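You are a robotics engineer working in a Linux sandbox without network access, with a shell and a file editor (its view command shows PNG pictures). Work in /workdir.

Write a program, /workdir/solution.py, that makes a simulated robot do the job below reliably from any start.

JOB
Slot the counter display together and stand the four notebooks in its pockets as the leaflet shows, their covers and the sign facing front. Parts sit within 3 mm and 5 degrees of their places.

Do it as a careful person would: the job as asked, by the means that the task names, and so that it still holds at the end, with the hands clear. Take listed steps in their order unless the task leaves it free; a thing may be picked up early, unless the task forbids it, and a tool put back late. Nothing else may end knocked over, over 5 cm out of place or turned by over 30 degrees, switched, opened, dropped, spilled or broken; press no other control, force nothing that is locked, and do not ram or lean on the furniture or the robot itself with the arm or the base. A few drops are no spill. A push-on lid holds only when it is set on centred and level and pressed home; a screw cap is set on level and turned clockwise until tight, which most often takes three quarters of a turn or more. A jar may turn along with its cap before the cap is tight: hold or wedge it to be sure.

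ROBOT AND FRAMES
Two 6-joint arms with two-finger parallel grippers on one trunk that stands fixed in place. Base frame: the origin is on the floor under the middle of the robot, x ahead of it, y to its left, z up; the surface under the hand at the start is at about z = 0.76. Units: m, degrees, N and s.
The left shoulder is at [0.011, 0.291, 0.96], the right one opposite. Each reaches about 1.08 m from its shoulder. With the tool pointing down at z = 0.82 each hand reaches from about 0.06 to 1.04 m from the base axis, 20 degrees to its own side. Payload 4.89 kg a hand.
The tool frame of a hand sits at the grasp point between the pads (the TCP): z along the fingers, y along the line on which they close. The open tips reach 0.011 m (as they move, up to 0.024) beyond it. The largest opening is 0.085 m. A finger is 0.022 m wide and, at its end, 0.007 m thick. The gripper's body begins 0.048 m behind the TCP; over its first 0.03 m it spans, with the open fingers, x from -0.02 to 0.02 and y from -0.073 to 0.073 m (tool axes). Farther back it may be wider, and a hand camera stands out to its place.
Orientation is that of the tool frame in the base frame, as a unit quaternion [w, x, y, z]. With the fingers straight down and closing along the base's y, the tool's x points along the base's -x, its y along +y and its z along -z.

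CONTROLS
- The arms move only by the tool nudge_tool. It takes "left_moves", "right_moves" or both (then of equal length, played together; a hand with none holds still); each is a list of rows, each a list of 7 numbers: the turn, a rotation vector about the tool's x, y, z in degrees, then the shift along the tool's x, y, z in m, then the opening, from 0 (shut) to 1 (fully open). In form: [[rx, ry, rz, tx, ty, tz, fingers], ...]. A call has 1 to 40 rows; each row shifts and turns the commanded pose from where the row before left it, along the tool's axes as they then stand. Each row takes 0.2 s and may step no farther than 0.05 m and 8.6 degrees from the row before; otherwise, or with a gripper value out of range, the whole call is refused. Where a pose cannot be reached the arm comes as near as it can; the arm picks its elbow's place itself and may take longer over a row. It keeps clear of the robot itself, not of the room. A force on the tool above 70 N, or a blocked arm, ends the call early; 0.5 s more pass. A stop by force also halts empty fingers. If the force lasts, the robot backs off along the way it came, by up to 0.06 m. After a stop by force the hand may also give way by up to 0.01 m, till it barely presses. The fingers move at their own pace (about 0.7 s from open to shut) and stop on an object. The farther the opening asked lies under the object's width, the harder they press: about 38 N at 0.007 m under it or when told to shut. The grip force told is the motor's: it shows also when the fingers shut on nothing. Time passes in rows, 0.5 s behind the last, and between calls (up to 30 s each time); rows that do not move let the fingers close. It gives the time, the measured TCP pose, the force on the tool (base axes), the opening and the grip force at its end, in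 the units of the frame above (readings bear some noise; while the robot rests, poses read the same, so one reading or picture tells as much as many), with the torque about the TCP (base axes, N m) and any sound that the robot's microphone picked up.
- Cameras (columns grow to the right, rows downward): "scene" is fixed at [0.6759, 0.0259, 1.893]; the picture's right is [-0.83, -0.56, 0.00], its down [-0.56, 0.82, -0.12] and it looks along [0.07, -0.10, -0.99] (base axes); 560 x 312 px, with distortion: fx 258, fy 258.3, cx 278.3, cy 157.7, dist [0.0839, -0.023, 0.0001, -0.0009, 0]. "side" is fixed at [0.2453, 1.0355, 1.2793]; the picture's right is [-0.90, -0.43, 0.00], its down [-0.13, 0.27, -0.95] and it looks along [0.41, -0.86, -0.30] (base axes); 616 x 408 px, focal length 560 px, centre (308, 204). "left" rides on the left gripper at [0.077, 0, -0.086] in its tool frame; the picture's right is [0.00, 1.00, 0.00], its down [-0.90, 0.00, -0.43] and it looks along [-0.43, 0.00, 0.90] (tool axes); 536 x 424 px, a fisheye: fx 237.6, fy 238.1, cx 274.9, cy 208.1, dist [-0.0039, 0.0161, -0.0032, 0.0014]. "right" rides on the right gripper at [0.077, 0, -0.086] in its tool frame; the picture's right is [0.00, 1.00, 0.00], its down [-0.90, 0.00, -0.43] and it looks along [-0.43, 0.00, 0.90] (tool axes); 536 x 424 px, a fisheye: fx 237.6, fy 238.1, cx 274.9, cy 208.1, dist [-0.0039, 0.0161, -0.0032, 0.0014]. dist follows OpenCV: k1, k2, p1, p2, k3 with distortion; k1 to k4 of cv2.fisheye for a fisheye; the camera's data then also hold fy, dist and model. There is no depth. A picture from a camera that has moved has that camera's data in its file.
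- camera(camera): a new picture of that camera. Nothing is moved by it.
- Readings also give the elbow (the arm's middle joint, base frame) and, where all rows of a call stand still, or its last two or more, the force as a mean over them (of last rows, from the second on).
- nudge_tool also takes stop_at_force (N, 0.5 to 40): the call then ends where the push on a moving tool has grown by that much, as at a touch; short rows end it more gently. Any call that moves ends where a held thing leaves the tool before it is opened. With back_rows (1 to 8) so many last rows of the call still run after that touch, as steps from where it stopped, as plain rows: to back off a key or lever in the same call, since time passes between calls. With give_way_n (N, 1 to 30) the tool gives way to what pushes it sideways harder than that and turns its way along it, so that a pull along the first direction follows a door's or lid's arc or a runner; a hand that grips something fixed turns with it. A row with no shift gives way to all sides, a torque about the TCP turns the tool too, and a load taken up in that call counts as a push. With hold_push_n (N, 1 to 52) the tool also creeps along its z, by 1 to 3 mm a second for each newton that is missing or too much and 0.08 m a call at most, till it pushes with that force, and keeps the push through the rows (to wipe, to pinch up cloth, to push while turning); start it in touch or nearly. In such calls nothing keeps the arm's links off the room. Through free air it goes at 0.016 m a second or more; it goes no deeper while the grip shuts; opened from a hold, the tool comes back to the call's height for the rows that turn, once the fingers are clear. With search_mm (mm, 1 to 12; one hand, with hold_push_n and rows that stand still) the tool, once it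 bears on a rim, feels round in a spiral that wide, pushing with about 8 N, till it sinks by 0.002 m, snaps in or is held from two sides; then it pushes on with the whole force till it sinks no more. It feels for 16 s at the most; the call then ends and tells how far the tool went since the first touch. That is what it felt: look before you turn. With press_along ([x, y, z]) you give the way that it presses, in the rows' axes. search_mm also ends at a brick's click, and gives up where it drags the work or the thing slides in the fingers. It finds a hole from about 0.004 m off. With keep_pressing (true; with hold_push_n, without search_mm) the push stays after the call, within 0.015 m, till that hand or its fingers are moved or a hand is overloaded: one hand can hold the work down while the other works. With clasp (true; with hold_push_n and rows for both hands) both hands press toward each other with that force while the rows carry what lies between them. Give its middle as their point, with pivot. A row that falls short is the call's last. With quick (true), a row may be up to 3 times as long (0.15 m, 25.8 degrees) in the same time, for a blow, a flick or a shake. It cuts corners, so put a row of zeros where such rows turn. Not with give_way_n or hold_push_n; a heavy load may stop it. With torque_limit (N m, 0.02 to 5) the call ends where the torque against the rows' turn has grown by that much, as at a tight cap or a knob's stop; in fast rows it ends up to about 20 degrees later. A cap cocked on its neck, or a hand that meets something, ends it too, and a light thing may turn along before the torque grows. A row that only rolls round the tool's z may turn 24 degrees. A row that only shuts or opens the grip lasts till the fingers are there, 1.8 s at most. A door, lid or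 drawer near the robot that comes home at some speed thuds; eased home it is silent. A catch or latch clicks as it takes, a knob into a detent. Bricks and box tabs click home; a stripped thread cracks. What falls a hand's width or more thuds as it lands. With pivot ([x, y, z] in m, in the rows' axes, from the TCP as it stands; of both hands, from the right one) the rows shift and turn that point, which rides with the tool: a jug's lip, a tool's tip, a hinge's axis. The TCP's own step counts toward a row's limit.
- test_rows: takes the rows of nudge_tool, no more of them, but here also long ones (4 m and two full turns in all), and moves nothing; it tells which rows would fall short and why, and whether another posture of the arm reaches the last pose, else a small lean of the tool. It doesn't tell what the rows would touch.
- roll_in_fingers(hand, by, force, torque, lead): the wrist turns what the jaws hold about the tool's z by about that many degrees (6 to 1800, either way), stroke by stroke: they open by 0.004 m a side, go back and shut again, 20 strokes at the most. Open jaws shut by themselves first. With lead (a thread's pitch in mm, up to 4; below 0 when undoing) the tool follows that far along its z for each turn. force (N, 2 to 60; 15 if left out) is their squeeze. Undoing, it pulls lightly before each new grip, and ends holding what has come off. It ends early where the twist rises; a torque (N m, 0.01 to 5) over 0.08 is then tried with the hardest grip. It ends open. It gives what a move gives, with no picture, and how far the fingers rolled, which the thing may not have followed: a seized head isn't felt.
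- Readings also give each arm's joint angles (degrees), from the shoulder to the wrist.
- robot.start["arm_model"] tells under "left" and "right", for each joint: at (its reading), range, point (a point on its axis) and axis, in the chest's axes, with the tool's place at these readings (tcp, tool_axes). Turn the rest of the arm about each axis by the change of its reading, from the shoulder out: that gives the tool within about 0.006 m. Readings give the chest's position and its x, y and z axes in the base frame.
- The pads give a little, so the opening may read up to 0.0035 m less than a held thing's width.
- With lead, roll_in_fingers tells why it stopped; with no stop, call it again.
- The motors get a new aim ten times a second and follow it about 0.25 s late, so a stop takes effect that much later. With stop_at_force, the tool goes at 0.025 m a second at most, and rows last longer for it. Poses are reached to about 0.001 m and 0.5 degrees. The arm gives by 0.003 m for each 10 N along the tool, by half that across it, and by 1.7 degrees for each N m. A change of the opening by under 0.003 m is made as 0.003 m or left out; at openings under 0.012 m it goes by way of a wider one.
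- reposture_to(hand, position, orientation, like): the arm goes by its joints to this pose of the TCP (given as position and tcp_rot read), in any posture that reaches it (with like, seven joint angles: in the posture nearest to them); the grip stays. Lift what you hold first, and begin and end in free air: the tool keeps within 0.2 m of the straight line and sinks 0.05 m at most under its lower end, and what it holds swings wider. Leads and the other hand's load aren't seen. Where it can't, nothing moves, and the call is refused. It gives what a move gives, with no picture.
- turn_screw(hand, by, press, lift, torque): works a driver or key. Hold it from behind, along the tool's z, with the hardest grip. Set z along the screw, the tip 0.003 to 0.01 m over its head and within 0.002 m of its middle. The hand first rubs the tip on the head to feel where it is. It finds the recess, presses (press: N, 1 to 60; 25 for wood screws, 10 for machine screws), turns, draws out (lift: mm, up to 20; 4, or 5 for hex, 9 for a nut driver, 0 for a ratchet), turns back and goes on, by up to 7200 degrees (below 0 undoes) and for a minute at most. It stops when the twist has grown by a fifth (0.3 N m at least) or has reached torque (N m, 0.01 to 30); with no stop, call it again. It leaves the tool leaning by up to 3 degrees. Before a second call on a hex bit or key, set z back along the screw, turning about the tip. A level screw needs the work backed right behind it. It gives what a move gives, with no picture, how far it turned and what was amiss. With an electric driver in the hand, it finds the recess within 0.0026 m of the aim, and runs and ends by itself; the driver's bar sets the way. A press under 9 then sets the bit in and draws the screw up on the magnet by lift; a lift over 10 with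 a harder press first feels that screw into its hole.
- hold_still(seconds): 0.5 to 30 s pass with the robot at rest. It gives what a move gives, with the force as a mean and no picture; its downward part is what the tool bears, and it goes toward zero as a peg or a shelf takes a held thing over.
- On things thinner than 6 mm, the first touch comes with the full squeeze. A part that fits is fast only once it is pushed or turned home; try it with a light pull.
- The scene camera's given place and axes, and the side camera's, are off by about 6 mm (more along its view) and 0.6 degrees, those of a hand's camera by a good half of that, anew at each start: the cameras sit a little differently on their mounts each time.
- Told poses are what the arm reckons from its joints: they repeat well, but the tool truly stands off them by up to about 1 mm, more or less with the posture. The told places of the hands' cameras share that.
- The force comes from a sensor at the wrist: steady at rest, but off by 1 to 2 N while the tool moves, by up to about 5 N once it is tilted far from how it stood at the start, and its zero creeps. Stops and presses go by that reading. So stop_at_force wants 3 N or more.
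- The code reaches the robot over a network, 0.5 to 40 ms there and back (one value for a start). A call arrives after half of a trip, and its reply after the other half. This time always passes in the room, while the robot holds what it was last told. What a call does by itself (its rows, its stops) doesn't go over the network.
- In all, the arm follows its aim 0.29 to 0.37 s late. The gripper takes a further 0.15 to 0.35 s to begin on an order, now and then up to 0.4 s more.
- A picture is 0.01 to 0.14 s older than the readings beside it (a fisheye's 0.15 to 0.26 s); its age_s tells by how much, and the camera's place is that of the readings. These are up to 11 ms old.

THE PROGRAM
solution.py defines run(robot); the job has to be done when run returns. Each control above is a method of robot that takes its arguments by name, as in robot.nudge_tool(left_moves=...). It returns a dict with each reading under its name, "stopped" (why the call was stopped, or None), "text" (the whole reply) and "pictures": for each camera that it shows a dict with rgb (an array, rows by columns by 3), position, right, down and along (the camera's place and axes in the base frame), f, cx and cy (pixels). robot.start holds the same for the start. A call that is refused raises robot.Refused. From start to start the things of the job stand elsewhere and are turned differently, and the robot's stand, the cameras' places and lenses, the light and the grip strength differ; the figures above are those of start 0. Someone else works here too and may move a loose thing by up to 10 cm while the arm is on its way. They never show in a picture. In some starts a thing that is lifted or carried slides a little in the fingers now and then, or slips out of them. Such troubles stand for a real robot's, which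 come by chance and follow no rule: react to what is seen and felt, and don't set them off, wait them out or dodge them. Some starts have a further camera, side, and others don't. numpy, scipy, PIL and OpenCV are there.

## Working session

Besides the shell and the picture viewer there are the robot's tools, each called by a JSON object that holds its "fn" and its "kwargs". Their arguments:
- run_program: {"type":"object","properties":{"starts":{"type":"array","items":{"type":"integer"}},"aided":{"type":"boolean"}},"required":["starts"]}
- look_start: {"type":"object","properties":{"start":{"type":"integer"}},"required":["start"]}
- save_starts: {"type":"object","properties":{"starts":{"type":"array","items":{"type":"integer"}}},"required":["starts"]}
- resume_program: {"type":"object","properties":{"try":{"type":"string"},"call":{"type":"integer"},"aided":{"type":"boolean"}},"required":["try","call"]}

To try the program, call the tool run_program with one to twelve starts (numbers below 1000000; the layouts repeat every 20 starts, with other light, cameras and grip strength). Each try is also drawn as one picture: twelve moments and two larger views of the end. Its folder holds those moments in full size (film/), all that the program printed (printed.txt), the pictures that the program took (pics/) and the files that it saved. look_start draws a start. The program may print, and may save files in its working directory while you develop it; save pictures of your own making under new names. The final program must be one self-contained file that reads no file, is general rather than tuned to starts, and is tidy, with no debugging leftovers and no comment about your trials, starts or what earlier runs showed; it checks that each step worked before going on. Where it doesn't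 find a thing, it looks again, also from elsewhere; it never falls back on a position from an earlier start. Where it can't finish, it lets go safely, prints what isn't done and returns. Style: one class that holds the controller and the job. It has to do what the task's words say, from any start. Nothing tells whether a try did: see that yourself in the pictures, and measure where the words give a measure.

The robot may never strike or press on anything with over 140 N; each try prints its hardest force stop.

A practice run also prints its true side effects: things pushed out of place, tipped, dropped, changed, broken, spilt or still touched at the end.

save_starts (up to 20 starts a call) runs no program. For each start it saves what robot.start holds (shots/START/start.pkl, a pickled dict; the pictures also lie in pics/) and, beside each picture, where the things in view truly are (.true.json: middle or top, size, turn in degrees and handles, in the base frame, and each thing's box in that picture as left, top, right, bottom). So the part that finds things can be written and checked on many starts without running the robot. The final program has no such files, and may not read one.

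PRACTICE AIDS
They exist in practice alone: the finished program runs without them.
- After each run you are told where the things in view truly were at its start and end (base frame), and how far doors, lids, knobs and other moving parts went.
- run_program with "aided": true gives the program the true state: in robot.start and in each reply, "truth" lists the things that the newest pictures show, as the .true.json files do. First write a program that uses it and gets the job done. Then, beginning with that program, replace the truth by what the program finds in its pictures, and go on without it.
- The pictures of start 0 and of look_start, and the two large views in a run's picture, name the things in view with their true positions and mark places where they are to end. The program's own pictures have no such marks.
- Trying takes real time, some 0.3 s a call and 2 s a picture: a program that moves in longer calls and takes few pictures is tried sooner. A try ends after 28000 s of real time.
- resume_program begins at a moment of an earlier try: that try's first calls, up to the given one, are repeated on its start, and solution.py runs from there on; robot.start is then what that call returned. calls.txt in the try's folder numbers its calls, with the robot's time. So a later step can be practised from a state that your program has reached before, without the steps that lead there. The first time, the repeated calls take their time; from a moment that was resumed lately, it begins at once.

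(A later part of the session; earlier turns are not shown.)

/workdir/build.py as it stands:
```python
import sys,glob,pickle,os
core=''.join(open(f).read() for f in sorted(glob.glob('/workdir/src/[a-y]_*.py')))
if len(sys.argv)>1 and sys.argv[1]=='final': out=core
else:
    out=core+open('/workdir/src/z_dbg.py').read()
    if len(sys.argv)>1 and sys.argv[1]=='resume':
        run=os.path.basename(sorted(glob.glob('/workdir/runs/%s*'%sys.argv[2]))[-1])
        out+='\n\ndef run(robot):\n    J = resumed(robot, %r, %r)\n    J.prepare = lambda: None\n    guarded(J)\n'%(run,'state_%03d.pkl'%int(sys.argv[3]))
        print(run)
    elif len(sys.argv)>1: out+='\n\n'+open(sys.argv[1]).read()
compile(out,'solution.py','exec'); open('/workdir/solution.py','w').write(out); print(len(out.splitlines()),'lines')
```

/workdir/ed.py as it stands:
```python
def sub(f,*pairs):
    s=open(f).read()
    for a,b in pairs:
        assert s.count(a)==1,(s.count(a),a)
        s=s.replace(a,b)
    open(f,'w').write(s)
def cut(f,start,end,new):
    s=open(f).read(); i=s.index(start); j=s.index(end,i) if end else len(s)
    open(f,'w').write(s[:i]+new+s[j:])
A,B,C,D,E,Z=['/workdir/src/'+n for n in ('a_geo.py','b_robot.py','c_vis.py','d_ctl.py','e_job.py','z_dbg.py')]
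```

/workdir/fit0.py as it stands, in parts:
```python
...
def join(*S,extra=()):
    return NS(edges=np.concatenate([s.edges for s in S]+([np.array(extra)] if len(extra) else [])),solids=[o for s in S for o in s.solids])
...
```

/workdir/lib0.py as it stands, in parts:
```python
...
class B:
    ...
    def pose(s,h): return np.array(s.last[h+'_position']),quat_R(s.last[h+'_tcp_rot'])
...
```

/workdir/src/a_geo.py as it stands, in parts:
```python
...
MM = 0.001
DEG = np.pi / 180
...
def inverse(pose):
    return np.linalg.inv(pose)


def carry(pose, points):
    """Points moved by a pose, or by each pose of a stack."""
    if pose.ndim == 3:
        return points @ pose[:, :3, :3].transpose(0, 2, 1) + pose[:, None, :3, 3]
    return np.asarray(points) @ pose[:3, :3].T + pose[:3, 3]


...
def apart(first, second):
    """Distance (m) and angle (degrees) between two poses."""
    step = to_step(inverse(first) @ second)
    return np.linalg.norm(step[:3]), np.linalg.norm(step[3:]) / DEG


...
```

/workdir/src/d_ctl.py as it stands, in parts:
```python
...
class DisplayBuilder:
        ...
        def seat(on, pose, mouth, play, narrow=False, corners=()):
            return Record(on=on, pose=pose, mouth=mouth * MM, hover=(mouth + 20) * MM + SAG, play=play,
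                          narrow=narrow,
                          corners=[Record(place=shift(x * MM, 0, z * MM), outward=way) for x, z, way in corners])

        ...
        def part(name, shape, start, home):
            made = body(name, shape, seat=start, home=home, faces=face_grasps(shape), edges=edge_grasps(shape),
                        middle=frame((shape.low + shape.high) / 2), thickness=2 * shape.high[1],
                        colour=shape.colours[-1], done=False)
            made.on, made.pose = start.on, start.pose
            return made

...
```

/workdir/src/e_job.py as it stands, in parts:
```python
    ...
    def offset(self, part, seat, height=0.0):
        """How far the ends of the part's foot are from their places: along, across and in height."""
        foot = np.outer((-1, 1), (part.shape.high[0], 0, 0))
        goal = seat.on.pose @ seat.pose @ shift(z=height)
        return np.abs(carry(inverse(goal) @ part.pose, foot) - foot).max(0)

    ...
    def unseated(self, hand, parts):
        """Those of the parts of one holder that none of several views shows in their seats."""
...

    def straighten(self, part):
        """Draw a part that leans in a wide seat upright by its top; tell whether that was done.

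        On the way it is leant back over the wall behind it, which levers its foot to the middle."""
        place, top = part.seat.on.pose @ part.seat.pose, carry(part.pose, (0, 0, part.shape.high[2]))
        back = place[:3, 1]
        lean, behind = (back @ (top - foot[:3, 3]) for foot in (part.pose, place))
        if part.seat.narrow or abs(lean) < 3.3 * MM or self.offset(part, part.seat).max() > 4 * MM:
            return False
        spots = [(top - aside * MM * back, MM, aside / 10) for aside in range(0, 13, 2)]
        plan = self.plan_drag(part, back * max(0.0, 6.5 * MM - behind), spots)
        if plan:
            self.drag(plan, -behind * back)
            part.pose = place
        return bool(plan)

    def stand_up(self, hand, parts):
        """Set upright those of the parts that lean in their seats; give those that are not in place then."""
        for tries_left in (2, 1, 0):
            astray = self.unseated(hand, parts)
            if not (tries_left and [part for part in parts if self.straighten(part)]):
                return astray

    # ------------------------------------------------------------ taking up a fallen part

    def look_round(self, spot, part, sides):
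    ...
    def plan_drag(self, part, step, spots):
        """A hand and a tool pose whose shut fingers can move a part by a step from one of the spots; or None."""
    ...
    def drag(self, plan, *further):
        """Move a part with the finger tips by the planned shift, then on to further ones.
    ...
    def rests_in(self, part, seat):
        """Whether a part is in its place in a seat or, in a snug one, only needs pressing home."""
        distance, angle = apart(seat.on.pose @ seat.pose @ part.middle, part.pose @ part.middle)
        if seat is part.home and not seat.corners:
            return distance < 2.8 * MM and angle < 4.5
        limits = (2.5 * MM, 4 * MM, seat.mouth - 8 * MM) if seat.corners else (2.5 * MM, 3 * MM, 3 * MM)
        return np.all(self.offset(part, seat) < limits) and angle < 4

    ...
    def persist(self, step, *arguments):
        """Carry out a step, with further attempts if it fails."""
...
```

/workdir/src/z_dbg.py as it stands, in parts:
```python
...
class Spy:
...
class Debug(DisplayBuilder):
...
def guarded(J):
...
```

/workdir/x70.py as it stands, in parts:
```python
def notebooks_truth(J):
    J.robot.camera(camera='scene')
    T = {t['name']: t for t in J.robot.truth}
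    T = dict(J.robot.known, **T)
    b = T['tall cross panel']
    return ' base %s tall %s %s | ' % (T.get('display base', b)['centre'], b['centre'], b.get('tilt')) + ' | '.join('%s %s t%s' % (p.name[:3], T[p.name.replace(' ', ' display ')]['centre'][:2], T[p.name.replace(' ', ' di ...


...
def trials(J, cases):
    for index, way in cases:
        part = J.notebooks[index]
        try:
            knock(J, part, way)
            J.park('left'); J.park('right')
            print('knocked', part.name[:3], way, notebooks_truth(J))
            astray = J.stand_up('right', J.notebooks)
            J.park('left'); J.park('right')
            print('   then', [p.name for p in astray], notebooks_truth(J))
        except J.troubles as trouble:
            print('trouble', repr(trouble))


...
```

```bash
cd /workdir && W=170 bash lg.sh 082_start310 1078 1086 "seated|locate"; echo; W=170 bash lg.sh 082_start310 1184 1187 "seated|locate"; echo; W=170 bash lg.sh 082_start310 1214 1226 "seated|locate"; cat t_v.py; sed -n '/^def leans/,/^def slides/p' src/c_vis.py
```

```text
[1081 4441s] locate base True agree [0.83 0.75] sup [0.65 0.79 0.61 0.51 0.71 0.84 0.65 0.5 0.55 0.5 0.69 0.81] moved [0.34 0.12 0.15] [0.08 -0.02 0.15] vs truth [1.33 -1
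[1081 4441s] seated green notebook True [0.43 -0.06 -0.03] [0.55 0.31 0.79] sup 0.71 vs truth [1.19 -2.18 -0.77] yaw 0.7 tilt 0 case 43
[1081 4441s] seated red notebook True [-0.24 -0.83 -0.12] [0.43 0.28 1.51] sup 0.82 vs truth [-0.22 -1.52 -0.64] yaw 1.4 tilt 0 case 44
[1081 4441s] seated purple notebook True [0.86 -0.08 1.35] [-1.13 0.49 1.58] sup 0.76 vs truth [0.12 -1.92 0.84] yaw 1.4 tilt 0 case 45
[1081 4441s] seated orange notebook False [0.23 0.39 1.14] [-2.53 0.01 0.88] sup 0.68 vs truth [0.7 -1.67 0.62] yaw 0.7 tilt 2 case 46
[1083 4446s] locate base True agree [0.83 0.74] sup [0.59 0.76 0.55 0.51 0.73 0.8 0.76 0.47 0.44 0.49 0.54 0.73] moved [0.05 0.09 -0.21] [0.06 -0.03 0.04] vs truth [0.99 
[1083 4446s] seated orange notebook False [0.39 0.3 0.27] [-2.05 0.14 0.16] sup 0.76 vs truth [-0.09 -2.05 -0.35] yaw 0.0 tilt 2 case 48
[1085 4451s] locate base True agree [0.77 0.75] sup [0.66 0.85 0.26 0.4 0.81 0.69 0.68 0.39 0.2 0.37 0.6 0.76] moved [0.55 -0.12 -0.63] [-0.06 0.02 -0.1] vs truth [1.51 -
[1085 4451s] seated orange notebook True [-0.12 0.02 0.21] [-2.01 0.18 1.06] sup 0.70 vs truth [0.17 -1.53 -1.02] yaw 0.8 tilt 2 case 50

[1187 4842s] locate base True agree [0.81 0.73] sup [0.71 0.77 0.61 0.49 0.73 0.8 0.74 0.62 0.49 0.61 0.62 0.77] moved [0.35 0.19 -0.11] [0.09 0.11 0.01] vs truth [1.86 -
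[1187 4842s] seated green notebook True [0.32 0.58 1.06] [-1.38 0.15 -0.12] sup 0.76 vs truth [1.42 -1.47 0.41] yaw -0.5 tilt 0 case 90
[1187 4842s] seated red notebook True [0.75 0.35 0.95] [0.04 -0.24 0.42] sup 0.76 vs truth [1.77 -1.43 0.65] yaw 0.1 tilt 0 case 91
[1187 4842s] seated purple notebook True [0.85 0.15 -0.35] [-0.64 0.22 -0.11] sup 0.63 vs truth [-0.27 -1.2 -0.57] yaw -0.5 tilt 0 case 92
[1187 4842s] seated orange notebook True [1.31 0.33 -0.13] [-0.51 0.17 0.45] sup 0.75 vs truth [0.43 -2.62 -0.36] yaw 0.1 tilt 0 case 93

[1221 4996s] locate base True agree [0.82 0.73] sup [0.65 0.71 0.63 0.54 0.71 0.59 0.76 0.58 0.48 0.62 0.57 0.76] moved [0.22 0.12 0.42] [0.06 -0.05 0.12] vs truth [1.84 
[1221 4996s] seated green notebook True [0.5 0.45 0.94] [-1.56 0.04 -0.07] sup 0.69 vs truth [1.5 -1.67 0.77] yaw -0.3 tilt 0 case 100
[1221 4996s] seated red notebook False [0.72 -1.12 -0.21] [6.04 0.03 2.12] sup 0.76 vs truth [-2.38 -2.02 -0.59] yaw 1.9 tilt 6 case 101
[1221 4996s] seated purple notebook True [1.5 0.06 -0.13] [-0.65 0.12 -0.11] sup 0.65 vs truth [-0.14 -1.89 -0.12] yaw -0.3 tilt 0 case 102
[1221 4996s] seated orange notebook True [1.05 0.27 0.06] [-0.65 0.16 0.28] sup 0.78 vs truth [0.43 -2.5 0.03] yaw 0.1 tilt 0 case 103
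[1223 5001s] locate base True agree [0.82 0.7] sup [0.75 0.72 0.63 0.6 0.53 0.8 0.8 0.52 0.61 0.53 0.66 0.82] moved [0.53 0.16 -0.12] [0.08 0. 0.04] vs truth [1.99 -1.65 
[1223 5001s] seated red notebook False [0.18 -0.9 -0.09] [4.63 0.06 -0.17] sup 0.80 vs truth [0.14 -1.42 -0.33] yaw -0.3 tilt 6 case 105
[1225 5006s] locate base True agree [0.84 0.73] sup [0.5 0.83 0.45 0.59 0.67 0.85 0.81 0.58 0.53 0.64 0.71 0.84] moved [-0.13 0.1 -0.37] [-0.05 -0.04 0.16] vs truth [1.87
[1225 5006s] seated red notebook False [0.45 0.07 0.52] [5.32 0.03 0.8] sup 0.85 vs truth [-0.02 -1.64 -0.3] yaw 0.8 tilt 6 case 107
[1225 5006s] seated red notebook False [0.6 0.15 -0.12] [4.97 -0.04 0.8] sup 0.85 vs truth [0.32 -1.66 -0.43] yaw 0.6 tilt 6 case 108
from dl import *
ims=[]
for a in sys.argv[1:]:
    run,c=a.split(':'); d=pickle.load(open(glob.glob('runs/%s/case_%03d_*.pkl'%(run,int(c)))[0],'rb'))
    ims.append(np.hstack([cv2.imdecode(pickle.load(open('runs/%s/view_%03d.pkl'%(run,i),'rb'))['lens']['rgb'],1)[...,::-1] for i in d['views']]))
cv2.imwrite('v/show.png',cv2.resize(np.vstack(ims),None,fx=.85,fy=.85,interpolation=cv2.INTER_AREA))
def leans(angle):
    """Steps by which a standing plate may lean out of its plane."""
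    return lattice([0], [0], [0], around(angle, 0.3) * DEG, [0], [0])


SLIDES = ([], [slides(8, 40, 2, 6, 2), slides(3, 3, 1, 2, 0.5)],
          [slides(16, 40, 4, 28, 2), slides(4, 4, 1, 2, 0.5)],
          [slides(12, 36, 6, 120, 3), slides(6, 6, 1.5, 3, 0.5)])
PUSHED_BACK = ([], [slides(4, 2, 2, 12, 1.5, up=30), slides(2, 2, 1, 1.5, 0.5)])


def jitter(chance, play, count):
    """Random steps, each along some of the six freedoms."""
    return chance.normal(0, play, (count, 6)) * (chance.random((count, 6)) < 0.6)


def table_room(base, points):
    """How far a set of points, or each of a stack, is inside the working space round the base."""
    x, y, _ = np.moveaxis(carry(inverse(base.pose), points), -1, 0)
    return np.minimum(np.minimum(x + 0.42, 0.3 - x), 0.5 - np.abs(y)).min(-1)


def evidence(views, part, bodies, points):
    """How the views speak for (up to 1) or against a stray part at each point.

    Its colour tells little where a known body that has it as well lies behind the point,
    or the room beyond the working space."""
    alike = [Record(pose=body.pose, shape=Record(solids=[block])) for body in bodies
             for block in body.shape.solids if block.colour in (part.colour, "cream")]
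    total, count = np.zeros(len(points)), np.zeros(len(points))
    for view in views:
        eye = eye_of(view)
        layer = view.names.index("cream" if part.colour == "white" else part.colour)
        tint = look_up(view, view.tints, layer, points, STILL)[0]
        seen = in_picture(view.lens, project(view.lens, carry(inverse(eye), points)))
        seen[seen] = ~hidden(eye[:3, 3], points[seen], bodies, view.balls)
        tinted = seen & (tint > 0.2)
        rays = points - eye[:3, 3]
        ends = eye[:3, 3] + rays * (TABLE - eye[2, 3]) / np.minimum(rays[:, 2:], -MM)
        backed = table_room(part.home.on, ends[:, None]) < 0
        for aside in np.r_[np.eye(2), -np.eye(2)] @ eye[:3, :2].T * 3 * MM:
            backed[tinted] |= hidden(eye[:3, 3], 4 * (points[tinted] + aside) - 3 * eye[:3, 3], alike, NOWHERE)
        total += seen * (np.where(backed, 0.15, 1) * tint - (1 - tint))
        count += seen
    inside = np.min([body_clearance(np.insert(points, 3, 0, 1)[:, None], body) for body in bodies], 0) < -MM
    return np.where(inside, -1, total / np.maximum(count, 2.5))


def likely_poses(views, part, bodies, spot):
    """Distinct poses near a spot on the table in which a part fills what shows in its colour.

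    Gives the pose and its play: for poses flat on the table, free ones, and those in the part's last plane."""
    step, size = 7 * MM, np.array([87, 87, 42])
    corner = spot + (-0.3, -0.3, part.thickness / 2 - step)
    cells = lattice(*map(np.arange, size))
    inner = np.all((cells > 0) & (cells < size - 1), 1)
    points = corner + step * cells
    volume = np.full(len(cells), -1.0)
    for some in np.array_split(np.nonzero(inner)[0], 40):
        volume[some] = evidence(views, part, bodies, points[some])
    chance = np.random.default_rng(0)
    middle = part.middle[:3, 3]
    plate = chance.permutation(part.shape.skin[part.shape.skin[:, 1, 1] > 0.5, 0])[:120] * (1, 0, 1) - middle

    def rate(poses):
        index = np.clip(np.rint((carry(poses, plate) - corner) / step), 0, size - 1).astype(int)
        return volume.reshape(size)[tuple(np.moveaxis(index, -1, 0))].mean(1)

    def scattered(number, flat):
        odds = (np.maximum(volume, 0) ** 2 + 1e-12) * ((cells[:, 2] == 1) | (not flat))
        yaws, spins, slopes, faces = chance.uniform(-1, 1, (4, number))
        slopes = np.where(faces > 0, 1, -1) * (np.pi / 2 if flat else np.arcsin(np.abs(slopes) ** 0.5))
        turns = Rotation.from_euler("ZXY", np.c_[np.pi * yaws, slopes, np.pi * spins]).as_rotvec()
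        return to_pose(np.c_[points[chance.choice(len(points), number, p=odds / odds.sum())], turns])

    def improved(poses, play, count):
        scores = rate(poses)
        for scale in np.geomspace(6, 0.5, 80):
            trials = poses @ to_pose(jitter(chance, scale * play, len(poses)))
            ratings = rate(trials)
            poses = np.where((ratings > scores)[:, None, None], trials, poses)
            best = np.argsort(-np.maximum(ratings, scores))[:int(0.97 * len(poses))]
            poses, scores = poses[best], np.maximum(ratings, scores)[best]
        while len(poses) and count:
            yield poses[0] @ frame(-middle)
            distinct = np.linalg.norm(carry(poses, plate) - carry(poses[0], plate), axis=2).max(1) > 0.025
            poses, count = poses[distinct], count - 1

    yield from ((pose, FLAT_PLAY) for pose in improved(scattered(2000, True), FLAT_PLAY, 4))
    yield from ((pose, FREE_PLAY) for pose in improved(scattered(6000, False), FREE_PLAY, 8))
    rolled = part.pose @ part.middle @ to_pose(chance.uniform(-1, 1, (3000, 6)) * (0.3, 0, 0.3, 0, np.pi, 0))
    yield from ((pose, FREE_PLAY) for pose in improved(rolled, FLAT_PLAY, 3))


def outlined_poses(views, part, spot):
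    """Distinct poses, flat on the table near a spot, in which the views show a part's outline."""
    step, size, border = 2 * MM, 300, 85
    line = step * (np.arange(size + 2 * border) - size / 2 - border)
    plane = spot + lattice(line, line, [part.thickness]).reshape(len(line), len(line), 3)
    pixels = [project(view.lens, carry(inverse(eye_of(view)), plane)).astype(np.float32) for view in views]
    ridges = np.median([ridge_maps(cv2.remap(view.image, where, None, cv2.INTER_LINEAR))[1]
                        for view, where in zip(views, pixels)], 0)
    ridges -= [cv2.blur(layer, (21, 21)) for layer in ridges]
    outline, scores = part.shape.edges[part.shape.edges[:, 3, 1] > 0.5][::2], []
    poses = [turn("z", yaw) @ turn("x", 90) @ inverse(part.middle) for yaw in range(0, 360, 3)]
    for pose in poses:
        cells = np.rint(carry(pose, outline[:, 0]) / step).astype(int) + border
        ways = outline[:, 1] @ pose[:3, :3].T
        layers = np.round(np.arctan2(-ways[:, 1], ways[:, 0]) / np.pi * BINS).astype(int) % BINS
        scores.append(sum(ridges[layer, x:x + size, y:y + size] for layer, (x, y, _) in zip(layers, cells)))
    scores = np.array(scores)
    for _ in range(3):
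        index, x, y = np.unravel_index(scores.argmax(), scores.shape)
        yield frame(plane[x + border, y + border] - part.thickness / 2 * UP) @ poses[index], FLAT_PLAY
        scores[:, max(0, x - 12):x + 12, max(0, y - 12):y + 12] = 0


def print_match(views, part, bodies):
    """How the views speak for or against the pale marks that are printed on a part's faces."""
    total = 0.0
    for view, strips in product(views, part.shape.prints):
        eye, points = eye_of(view), carry(part.pose, strips.reshape(-1, 3))
        facing = np.sign(strips[0, 0, 1]) * unit(eye[:3, 3] - points.mean(0)) @ part.pose[:3, 1]
        seen = in_picture(view.lens, project(view.lens, carry(inverse(eye), points)))
        seen &= ~hidden(eye[:3, 3], points, bodies, view.balls)
        middle, *sides = np.log(0.03 + look_up(view, view.image.mean(2)[None], 0, points, STILL)).reshape(3, -1)
        paler = np.clip((middle - np.max(sides, 0)) / 0.2, 0, 1)
        total += max(0.0, facing) * np.mean(seen.reshape(3, -1).all(0) * (paler - 0.15))
    return total / len(views)
```

```bash
cd /workdir && cat > e13.py <<'E'
from ed import *
cut(E, '    def straighten(self, part):', '    # ------------------------------------------------------------ taking up a fallen', '''    def straighten(self, part):
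        """Draw a part that leans in a wide seat upright by its top; tell whether that was done.

        Where there is room, it is first leant back over the wall, which levers its foot to the middle."""
        place, top = part.seat.on.pose @ part.seat.pose, carry(part.pose, (0, 0, part.shape.high[2]))
        back, behind = place[:3, 1], carry(inverse(place), top)[1]
        if part.seat.narrow or abs(behind) < 2.5 * MM or self.offset(part, part.seat).max() > 4 * MM:
            return False
        for step, asides in ((max(0.0, 9 * MM - behind), [0]), (-behind, range(0, 13, 2))):
            spots = [(top - aside * MM * back, 1.5 * MM, aside / 10) for aside in asides]
            if plan := self.plan_drag(part, step * back, spots):
                self.drag(plan, -behind * back)
                part.pose = place
                return True
        return False

    def stand_up(self, hand, parts):
        """Set upright those of the parts that lean in their seats; give those that are not in place then."""
        for tries_left in (3, 2, 1, 0):
            astray = self.unseated(hand, parts)
            if not (tries_left and [part for part in astray if self.straighten(part)]):
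                return astray
            self.poor_views = []

''')
sub(E, ('''        distance, angle = apart(seat.on.pose @ seat.pose @ part.middle, part.pose @ part.middle)
        if seat is part.home and not seat.corners:
            return distance < 2.8 * MM and angle < 4.5
''', '''        place = seat.on.pose @ seat.pose
        distance, angle = apart(place @ part.middle, part.pose @ part.middle)
        if seat is part.home and not seat.corners:
            return distance < 2.8 * MM and angle < 4.5 and abs(place[:3, 1] @ part.pose[:3, 2]) < 1.35 * DEG
'''))
E
python3 e13.py && python3 - <<'E'
s=open('/workdir/x70.py').read()
s=s[:s.index('def run(robot)')].replace("J.stand_up('right', J.notebooks)","J.persist(J.stand_up, 'right', J.notebooks)")
s=s.replace("""return ' base %s tall %s %s | ' % (T.get('display base', b)['centre'], b['centre'], b.get('tilt')) + ' | '.join('%s %s t%s' % (p.name[:3], T[p.name.replace(' ', ' display ')]['centre'][:2], T[p.name.replace(' ', ' display ')].get('tilt')) for p in J.notebooks if p.name.replace(' ', ' display ') in T)""",
"""C = sorted((t['centre'] for t in J.robot.truth if t['name'] == 'plywood cheek'), key=lambda c: c[1])
    def off(p):
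        t = T[p.name.replace(' ', ' display ')]
        x0 = np.interp(t['centre'][1], [c[1] for c in C], [c[0] for c in C])
        return '%s %+.1f t%s' % (p.name[0], (t['centre'][0] - x0 - p.home.pose[0, 3]) / MM - 0.25, t.get('tilt'))
    return ' '.join(off(p) for p in J.notebooks)""")
s+='''
def run(robot):
    pickle.dump({k: v for k, v in robot.start.items()}, open('start.pkl', 'wb'))
    J = Debug(Spy(robot))
    plain = J.build
    rng = np.random.default_rng(int(abs(robot.start['pictures']['scene']['position'][0]) * 1e5))
    def build():
        plain()
        a = int(rng.integers(2))
        trials(J, [(2 + a, -18), (1 - a, -14), (3 - a, 12), (a, 9)])
    J.build = build
    guarded(J)
'''
open('/workdir/x71.py','w').write(s)
E
python3 build.py x71.py
```

```text
2880 lines
```

{"fn": "run_program", "kwargs": {"starts": [312,313,314,315,316,317], "aided": true}}

```text
start 312: the program ran to its end; ended at 2410 s after 725 calls; force stops 0; side effects: none; picture: runs/083_start312/film.png
truly, at the start (base frame, m): plywood cheek middle [0.757, -0.106, 0.816], turned -96.0 degrees; plywood cheek middle [0.753, -0.146, 0.816], turned -96.0 degrees; plywood cheek middle [0.749, -0.186, 0.816], turned -96.0 degrees; low cross panel middle [0.567, 0.355, 0.795], turned -96.0 degrees; medium cross panel middle [0.616, 0.35, 0.808], turned -96.0 degrees; tall cross panel middle [0.666, 0.344, 0.82], turned -96.0 degrees; display sign middle [0.713, 0.339, 0.881], turned -96.0 degrees; green display notebook middle [0.579, -0.304, 0.841], turned -85.0 degrees; purple display notebook middle [0.629, -0.3, 0.841], turned -85.0 degrees; red display notebook middle [0.679, -0.295, 0.841], turned -85.0 degrees; orange display notebook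 middle [0.729, -0.291, 0.841], turned -85.0 degrees; panel holder middle [0.641, 0.347, 0.775], turned -96.0 degrees; display base middle [0.75, 0.07, 0.785], turned -90.0 degrees; notebook holder middle [0.654, -0.298, 0.781], turned -85.0 degrees; cheek holder middle [0.753, -0.146, 0.773], turned -96.0 degrees
truly, at the end (base frame, m): plywood cheek middle [0.751, 0.174, 0.812], turned -90.0 degrees; plywood cheek middle [0.751, 0.072, 0.813], turned -90.0 degrees; plywood cheek middle [0.751, -0.031, 0.813], turned -90.0 degrees; low cross panel middle [0.719, 0.072, 0.808], turned -90.0 degrees; medium cross panel middle [0.735, 0.072, 0.82], turned -90.0 degrees; tall cross panel middle [0.751, 0.071, 0.833], turned -90.0 degrees; display sign middle [0.781, 0.071, 0.893], turned -90.0 degrees; green display notebook middle [0.727, 0.02, 0.853], turned -90.0 degrees; purple display notebook middle [0.743, 0.02, 0.883], turned -90.0 degrees; red display notebook middle [0.729, 0.123, 0.853], turned -90.0 degrees; orange display notebook middle [0.741, 0.122, 0.883], turned -90.0 degrees; panel holder middle [0.641, 0.347, 0.775], turned -96.0 degrees; notebook holder middle [0.654, -0.298, 0.781], turned -85.0 degrees
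the purple notebook left the fingers; trying again
knocked pur -18 g -1.0 t1 r +0.5 t0 p -6.0 t7 o -0.5 t0
   then ['purple notebook'] g -0.0 t0 r -0.0 t0 p +4.0 t2 o -1.0 t0
knocked red -14 g +1.0 t0 r -5.0 t6 p +4.0 t1 o -0.0 t0
   then ['purple notebook'] g -0.0 t0 r +2.0 t0 p +4.0 t3 o -1.0 t0
knocked ora 12 g -0.0 t0 r +2.0 t0 p +4.0 t3 o +4.0 t5
   then [] g -0.0 t0 r +2.0 t0 p -0.0 t0 o -2.0 t0
knocked gre 9 g -0.0 t0 r +2.0 t0 p -0.0 t0 o -2.0 t0
   then [] g -0.0 t0 r +2.0 t0 p -0.0 t0 o -2.0 t0
The display is complete.

start 313: the program ran to its end; ended at 2071 s after 679 calls; force stops 0; side effects: none; picture: runs/083_start313/film.png
truly, at the start (base frame, m): plywood cheek middle [0.579, -0.044, 0.816], turned -85.0 degrees; plywood cheek middle [0.583, -0.084, 0.816], turned -85.0 degrees; plywood cheek middle [0.586, -0.124, 0.816], turned -85.0 degrees; low cross panel middle [0.55, 0.422, 0.795], turned -68.0 degrees; medium cross panel middle [0.596, 0.441, 0.808], turned -68.0 degrees; tall cross panel middle [0.642, 0.46, 0.82], turned -68.0 degrees; display sign middle [0.686, 0.477, 0.881], turned -68.0 degrees; green display notebook middle [0.638, -0.274, 0.841], turned -97.0 degrees; purple display notebook middle [0.688, -0.28, 0.841], turned -97.0 degrees; red display notebook middle [0.737, -0.287, 0.841], turned -97.0 degrees; orange display notebook middle [0.787, -0.293, 0.841], turned -97.0 degrees; notebook holder middle [0.712, -0.284, 0.781], turned -97.0 degrees; cheek holder middle [0.583, -0.084, 0.773], turned -85.0 degrees; panel holder middle [0.619, 0.45, 0.775], turned -68.0 degrees; display base middle [0.7, 0.12, 0.785], turned -90.0 degrees
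truly, at the end (base frame, m): plywood cheek middle [0.701, 0.223, 0.812], turned -90.0 degrees; plywood cheek middle [0.701, 0.121, 0.812], turned -90.0 degrees; plywood cheek middle [0.701, 0.018, 0.812], turned -90.0 degrees; low cross panel middle [0.669, 0.121, 0.808], turned -90.0 degrees; medium cross panel middle [0.685, 0.12, 0.82], turned -90.0 degrees; tall cross panel middle [0.701, 0.12, 0.833], turned -90.0 degrees; display sign middle [0.731, 0.12, 0.893], turned -90.0 degrees; green display notebook middle [0.677, 0.069, 0.853], turned -90.0 degrees; purple display notebook middle [0.694, 0.069, 0.883], turned -90.0 degrees; red display notebook middle [0.679, 0.171, 0.853], turned -90.0 degrees; orange display notebook middle [0.692, 0.171, 0.883], turned -90.0 degrees; panel holder middle [0.619, 0.45, 0.775], turned -68.0 degrees; notebook holder middle [0.712, -0.284, 0.781], turned -97.0 degrees
knocked pur -18 g -1.0 t1 r -0.5 t0 p -6.0 t6 o +0.5 t0
   then ['purple notebook'] g +0.0 t0 r -1.0 t0 p +4.0 t3 o -0.0 t0
knocked red -14 g +0.0 t0 r -5.5 t7 p +4.0 t2 o +0.5 t0
   then ['purple notebook'] g +0.0 t0 r +2.0 t0 p +4.0 t3 o -0.0 t0
knocked ora 12 g +0.0 t0 r +2.0 t0 p +4.0 t3 o +4.0 t5
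   then [] g +0.0 t0 r +2.0 t0 p +1.0 t0 o -2.0 t0
knocked gre 9 g +0.0 t0 r +2.0 t0 p +1.0 t0 o -1.0 t1
   then [] g +0.0 t0 r +2.0 t0 p +1.0 t0 o -1.0 t1
The display is complete.

start 314: the program ran to its end; ended at 541 s after 166 calls; force stops 0; side effects: none; picture: runs/083_start314/film.png
truly, at the start (base frame, m): plywood cheek middle [0.669, -0.15, 0.816], turned -87.0 degrees; plywood cheek middle [0.671, -0.19, 0.816], turned -87.0 degrees; plywood cheek middle [0.673, -0.23, 0.816], turned -87.0 degrees; low cross panel middle [0.696, 0.349, 0.795], turned -123.0 degrees; medium cross panel middle [0.738, 0.322, 0.808], turned -123.0 degrees; tall cross panel middle [0.78, 0.295, 0.82], turned -123.0 degrees; display sign middle [0.82, 0.269, 0.881], turned -123.0 degrees; green display notebook middle [0.585, -0.343, 0.841], turned -112.0 degrees; purple display notebook middle [0.631, -0.362, 0.841], turned -112.0 degrees; red display notebook middle [0.678, -0.38, 0.841], turned -112.0 degrees; orange display notebook middle [0.724, -0.399, 0.841], turned -112.0 degrees; notebook holder middle [0.655, -0.371, 0.781], turned -112.0 degrees; cheek holder middle [0.671, -0.19, 0.773], turned -87.0 degrees; display base middle [0.75, 0.02, 0.785], turned -90.0 degrees
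truly, at the end (base frame, m): plywood cheek middle [0.75, 0.123, 0.812], turned -90.0 degrees; plywood cheek middle [0.771, -0.186, 0.806], turned -88.0 degrees; plywood cheek middle [0.673, -0.23, 0.816], turned -87.0 degrees; low cross panel middle [0.696, 0.349, 0.795], turned -123.0 degrees; medium cross panel middle [0.738, 0.322, 0.808], turned -123.0 degrees; tall cross panel middle [0.78, 0.295, 0.82], turned -123.0 degrees; display sign middle [0.82, 0.269, 0.881], turned -123.0 degrees; green display notebook middle [0.585, -0.343, 0.841], turned -112.0 degrees; purple display notebook middle [0.631, -0.362, 0.841], turned -112.0 degrees; red display notebook middle [0.678, -0.38, 0.841], turned -112.0 degrees; orange display notebook middle [0.724, -0.399, 0.841], turned -112.0 degrees; notebook holder middle [0.655, -0.371, 0.781], turned -112.0 degrees; cheek holder middle [0.671, -0.19, 0.773], turned -87.0 degrees
the left cheek left the fingers; trying again
the middle cheek does not show in the fingers; trying again
the middle cheek does not show in the fingers; trying again
the middle cheek does not show in the fingers; trying again
the middle cheek does not show in the fingers; trying again
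the middle cheek does not show in the fingers; trying again
Giving up: the middle cheek does not show in the fingers.
Not in place: middle cheek, right cheek, low panel, medium panel, tall panel, green notebook, red notebook, purple notebook, orange notebook, sign

start 315: the program ran to its end; ended at 2401 s after 742 calls; force stops 0; side effects: none; picture: runs/083_start315/film.png
truly, at the start (base frame, m): plywood cheek middle [0.692, -0.181, 0.816], turned -84.0 degrees; plywood cheek middle [0.696, -0.221, 0.816], turned -84.0 degrees; plywood cheek middle [0.701, -0.261, 0.816], turned -84.0 degrees; low cross panel middle [0.628, 0.328, 0.795], turned -106.0 degrees; medium cross panel middle [0.676, 0.314, 0.808], turned -106.0 degrees; tall cross panel middle [0.725, 0.3, 0.82], turned -106.0 degrees; display sign middle [0.77, 0.288, 0.881], turned -106.0 degrees; green display notebook middle [0.587, -0.394, 0.841], turned -84.0 degrees; purple display notebook middle [0.637, -0.389, 0.841], turned -84.0 degrees; red display notebook middle [0.687, -0.384, 0.841], turned -84.0 degrees; orange display notebook middle [0.737, -0.379, 0.841], turned -84.0 degrees; notebook holder middle [0.662, -0.386, 0.781], turned -84.0 degrees; cheek holder middle [0.696, -0.221, 0.773], turned -84.0 degrees; panel holder middle [0.701, 0.307, 0.775], turned -106.0 degrees; display base middle [0.75, 0.02, 0.785], turned -90.0 degrees
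truly, at the end (base frame, m): plywood cheek middle [0.751, 0.122, 0.812], turned -90.0 degrees; plywood cheek middle [0.751, 0.019, 0.812], turned -90.0 degrees; plywood cheek middle [0.751, -0.084, 0.812], turned -90.0 degrees; low cross panel middle [0.719, 0.02, 0.808], turned -90.0 degrees; medium cross panel middle [0.735, 0.019, 0.82], turned -90.0 degrees; tall cross panel middle [0.751, 0.019, 0.833], turned -90.0 degrees; display sign middle [0.781, 0.019, 0.893], turned -90.0 degrees; green display notebook middle [0.729, -0.032, 0.853], turned -90.0 degrees; purple display notebook middle [0.743, -0.031, 0.883], turned -90.0 degrees; red display notebook middle [0.729, 0.072, 0.853], turned -90.0 degrees; orange display notebook middle [0.74, 0.071, 0.883], turned -90.0 degrees; notebook holder middle [0.663, -0.386, 0.781], turned -84.0 degrees; panel holder middle [0.701, 0.307, 0.775], turned -106.0 degrees; cheek holder middle [0.696, -0.221, 0.773], turned -84.0 degrees
the tall panel left the fingers; trying again
the purple notebook left the fingers; trying again
knocked pur -18 g -4.0 t6 r -0.0 t0 p -7.0 t7 o +1.0 t0
   then ['purple notebook'] g +2.0 t0 r -1.0 t0 p +4.0 t3 o -0.0 t0
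knocked red -14 g +2.0 t1 r -5.0 t6 p +4.0 t2 o +1.0 t0
   then ['purple notebook'] g +2.0 t0 r +2.0 t0 p +4.0 t3 o -0.0 t0
knocked ora 12 g +2.0 t0 r +2.0 t0 p +4.0 t3 o +4.0 t5
   then [] g +2.0 t0 r +2.0 t0 p -0.0 t0 o -3.0 t0
knocked gre 9 g +2.0 t0 r +2.0 t0 p -0.0 t0 o -3.0 t0
   then [] g +2.0 t0 r +2.0 t0 p -0.0 t0 o -3.0 t0
The display is complete.

start 316: the program ran to its end; ended at 2027 s after 667 calls; force stops 0; side effects: none; picture: runs/083_start316/film.png
truly, at the start (base frame, m): plywood cheek middle [0.871, -0.111, 0.816], turned -67.0 degrees; plywood cheek middle [0.887, -0.148, 0.816], turned -67.0 degrees; plywood cheek middle [0.903, -0.185, 0.816], turned -67.0 degrees; low cross panel middle [0.75, 0.339, 0.795], turned -81.0 degrees; medium cross panel middle [0.8, 0.347, 0.808], turned -81.0 degrees; tall cross panel middle [0.849, 0.355, 0.82], turned -81.0 degrees; display sign middle [0.895, 0.363, 0.881], turned -81.0 degrees; green display notebook middle [0.781, -0.328, 0.841], turned -83.0 degrees; purple display notebook middle [0.831, -0.322, 0.841], turned -83.0 degrees; red display notebook middle [0.88, -0.316, 0.841], turned -83.0 degrees; orange display notebook middle [0.93, -0.31, 0.841], turned -83.0 degrees; panel holder middle [0.824, 0.351, 0.775], turned -81.0 degrees; display base middle [0.85, 0.07, 0.785], turned -90.0 degrees
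truly, at the end (base frame, m): plywood cheek middle [0.851, 0.172, 0.812], turned -90.0 degrees; plywood cheek middle [0.851, 0.069, 0.812], turned -90.0 degrees; plywood cheek middle [0.851, -0.034, 0.812], turned -90.0 degrees; low cross panel middle [0.819, 0.069, 0.808], turned -90.0 degrees; medium cross panel middle [0.835, 0.069, 0.82], turned -90.0 degrees; tall cross panel middle [0.851, 0.069, 0.833], turned -90.0 degrees; display sign middle [0.881, 0.069, 0.893], turned -90.0 degrees; green display notebook middle [0.827, 0.018, 0.853], turned -90.0 degrees; purple display notebook middle [0.843, 0.018, 0.883], turned -90.0 degrees; red display notebook middle [0.828, 0.121, 0.853], turned -90.0 degrees; orange display notebook middle [0.842, 0.121, 0.883], turned -90.0 degrees
knocked pur -18 g -0.0 t0 r -0.0 t0 p +3.0 t3 o -1.0 t0
   then [] g -0.0 t0 r -0.0 t0 p -0.0 t0 o -1.0 t0
knocked red -14 g -0.0 t0 r -4.5 t5 p -0.0 t0 o -0.5 t0
   then [] g -0.0 t0 r +1.5 t0 p -0.0 t0 o -0.5 t0
knocked ora 12 g -0.0 t0 r +1.0 t0 p -0.0 t0 o +4.0 t5
   then [] g -0.0 t0 r +1.0 t0 p -0.0 t0 o -1.0 t1
knocked gre 9 g -0.0 t0 r +1.0 t0 p -0.0 t0 o -1.0 t1
   then [] g -0.0 t0 r +1.0 t0 p -0.0 t0 o -1.0 t1
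The display is complete.

start 317: the program ran to its end; ended at 1924 s after 626 calls; force stops 0; side effects: none; picture: runs/083_start317/film.png
truly, at the start (base frame, m): plywood cheek middle [0.662, -0.049, 0.816], turned -96.0 degrees; plywood cheek middle [0.658, -0.089, 0.816], turned -96.0 degrees; plywood cheek middle [0.654, -0.129, 0.816], turned -96.0 degrees; low cross panel middle [0.544, 0.441, 0.795], turned -114.0 degrees; medium cross panel middle [0.59, 0.421, 0.808], turned -114.0 degrees; tall cross panel middle [0.636, 0.401, 0.82], turned -114.0 degrees; display sign middle [0.679, 0.382, 0.881], turned -114.0 degrees; green display notebook middle [0.625, -0.229, 0.841], turned -102.0 degrees; purple display notebook middle [0.674, -0.24, 0.841], turned -102.0 degrees; red display notebook middle [0.723, -0.251, 0.841], turned -102.0 degrees; orange display notebook middle [0.772, -0.262, 0.841], turned -102.0 degrees; cheek holder middle [0.658, -0.089, 0.773], turned -96.0 degrees; panel holder middle [0.613, 0.411, 0.775], turned -114.0 degrees; notebook holder middle [0.699, -0.245, 0.781], turned -102.0 degrees; display base middle [0.7, 0.12, 0.785], turned -90.0 degrees
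truly, at the end (base frame, m): plywood cheek middle [0.701, 0.222, 0.812], turned -90.0 degrees; plywood cheek middle [0.701, 0.12, 0.812], turned -90.0 degrees; plywood cheek middle [0.701, 0.017, 0.812], turned -90.0 degrees; low cross panel middle [0.669, 0.12, 0.808], turned -90.0 degrees; medium cross panel middle [0.685, 0.12, 0.82], turned -90.0 degrees; tall cross panel middle [0.701, 0.119, 0.833], turned -90.0 degrees; display sign middle [0.731, 0.119, 0.893], turned -90.0 degrees; green display notebook middle [0.677, 0.068, 0.853], turned -90.0 degrees; purple display notebook middle [0.693, 0.067, 0.883], turned -90.0 degrees; red display notebook middle [0.679, 0.17, 0.853], turned -90.0 degrees; orange display notebook middle [0.69, 0.171, 0.883], turned -90.0 degrees; panel holder middle [0.611, 0.412, 0.775], turned -114.0 degrees; notebook holder middle [0.699, -0.245, 0.781], turned -102.0 degrees
knocked pur -18 g -1.0 t1 r +0.0 t0 p -6.0 t6 o +1.0 t0
   then [] g +0.0 t0 r -1.0 t0 p -0.0 t0 o -0.0 t0
knocked red -14 g +1.0 t0 r -5.0 t6 p +1.0 t0 o +1.0 t0
   then [] g +1.0 t0 r +2.0 t1 p +1.0 t0 o +1.0 t0
knocked ora 12 g +0.0 t0 r +2.0 t0 p -0.0 t0 o +4.0 t5
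   then [] g +0.0 t0 r +2.0 t0 p -0.0 t0 o -3.0 t0
knocked gre 9 g +0.0 t0 r +2.0 t0 p -0.0 t0 o -3.0 t0
   then [] g +0.0 t0 r +2.0 t0 p -0.0 t0 o -3.0 t0
The display is complete.
```

```bash
cd /workdir && ls && wc -l src/*.py && cat build.py && ls runs | tail -20
```

```text
bench.py
build.py
cal0.py
devlib.py
dl.py
e1.py
e10.py
e11.py
e12.py
e13.py
e2.py
e3.py
e4.py
e5.py
e6.py
e7.py
e8.py
e9.py
ed.py
faces.png
fit0.py
kin0.py
lg.sh
lib0.py
mount9.pkl
pics
recheck.py
rect0.py
replay.py
runs
shots
show.py
solution.py
src
src_013
src_015
src_017
src_020
src_026
src_028
src_031
src_036
src_043
src_046
src_056
src_057
src_059
src_060
src_064
src_080
start0
t_c3.py
t_cal.py
t_cand.py
t_cand2.py
t_col.py
t_col2.py
t_cream.py
t_dbg1.py
t_face2.py
t_faces.py
t_find.py
t_flip.py
t_h2.py
t_h3.py
t_h4.py
t_h5.py
t_h6.py
t_hall.py
t_hall2.py
t_hold.py
t_hunt.py
t_hunt2.py
t_ik.py
t_leaf.py
t_leaf2.py
t_lean.py
t_mc.py
t_mem.py
t_mend.py
t_nb.py
t_nbs.py
t_np.py
t_p2.py
t_p3.py
t_p4.py
t_plan.py
t_pr.py
t_press.py
t_push.py
t_ref.py
t_resc.py
t_seat.py
t_show.py
t_show2.py
t_side.py
t_sight.py
t_slide.py
t_stats.py
t_tipmap.py
t_tipwhy.py
t_top.py
t_tp.py
t_tr.py
t_v.py
t_warm.py
t_way.py
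t_zoom.py
track.py
v
vis0.py
x1.py
x2.py
x20.py
x21.py
x22.py
x23.py
x24.py
x25.py
x26.py
x27.py
x27a.py
x3.py
x30.py
x31.py
x4.py
x40.py
x41.py
x42.py
x43.py
x44.py
x50.py
x60.py
x70.py
x71.py
zoom.py
   294 src/a_geo.py
   269 src/b_robot.py
   425 src/c_vis.py
   621 src/d_ctl.py
   878 src/e_job.py
   344 src/z_dbg.py
  2831 total
import sys,glob,pickle,os
core=''.join(open(f).read() for f in sorted(glob.glob('/workdir/src/[a-y]_*.py')))
if len(sys.argv)>1 and sys.argv[1]=='final': out=core
else:
    out=core+open('/workdir/src/z_dbg.py').read()
    if len(sys.argv)>1 and sys.argv[1]=='resume':
        run=os.path.basename(sorted(glob.glob('/workdir/runs/%s*'%sys.argv[2]))[-1])
        out+='\n\ndef run(robot):\n    J = resumed(robot, %r, %r)\n    J.prepare = lambda: None\n    guarded(J)\n'%(run,'state_%03d.pkl'%int(sys.argv[3]))
        print(run)
    elif len(sys.argv)>1: out+='\n\n'+open(sys.argv[1]).read()
compile(out,'solution.py','exec'); open('/workdir/solution.py','w').write(out); print(len(out.splitlines()),'lines')
080_start149
080_start300
080_start301
080_start302
080_start303
081_start304
081_start305
081_start306
081_start307
081_start308
081_start309
081_start310
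081_start311
082_start310
083_start312
083_start313
083_start314
083_start315
083_start316
083_start317
```

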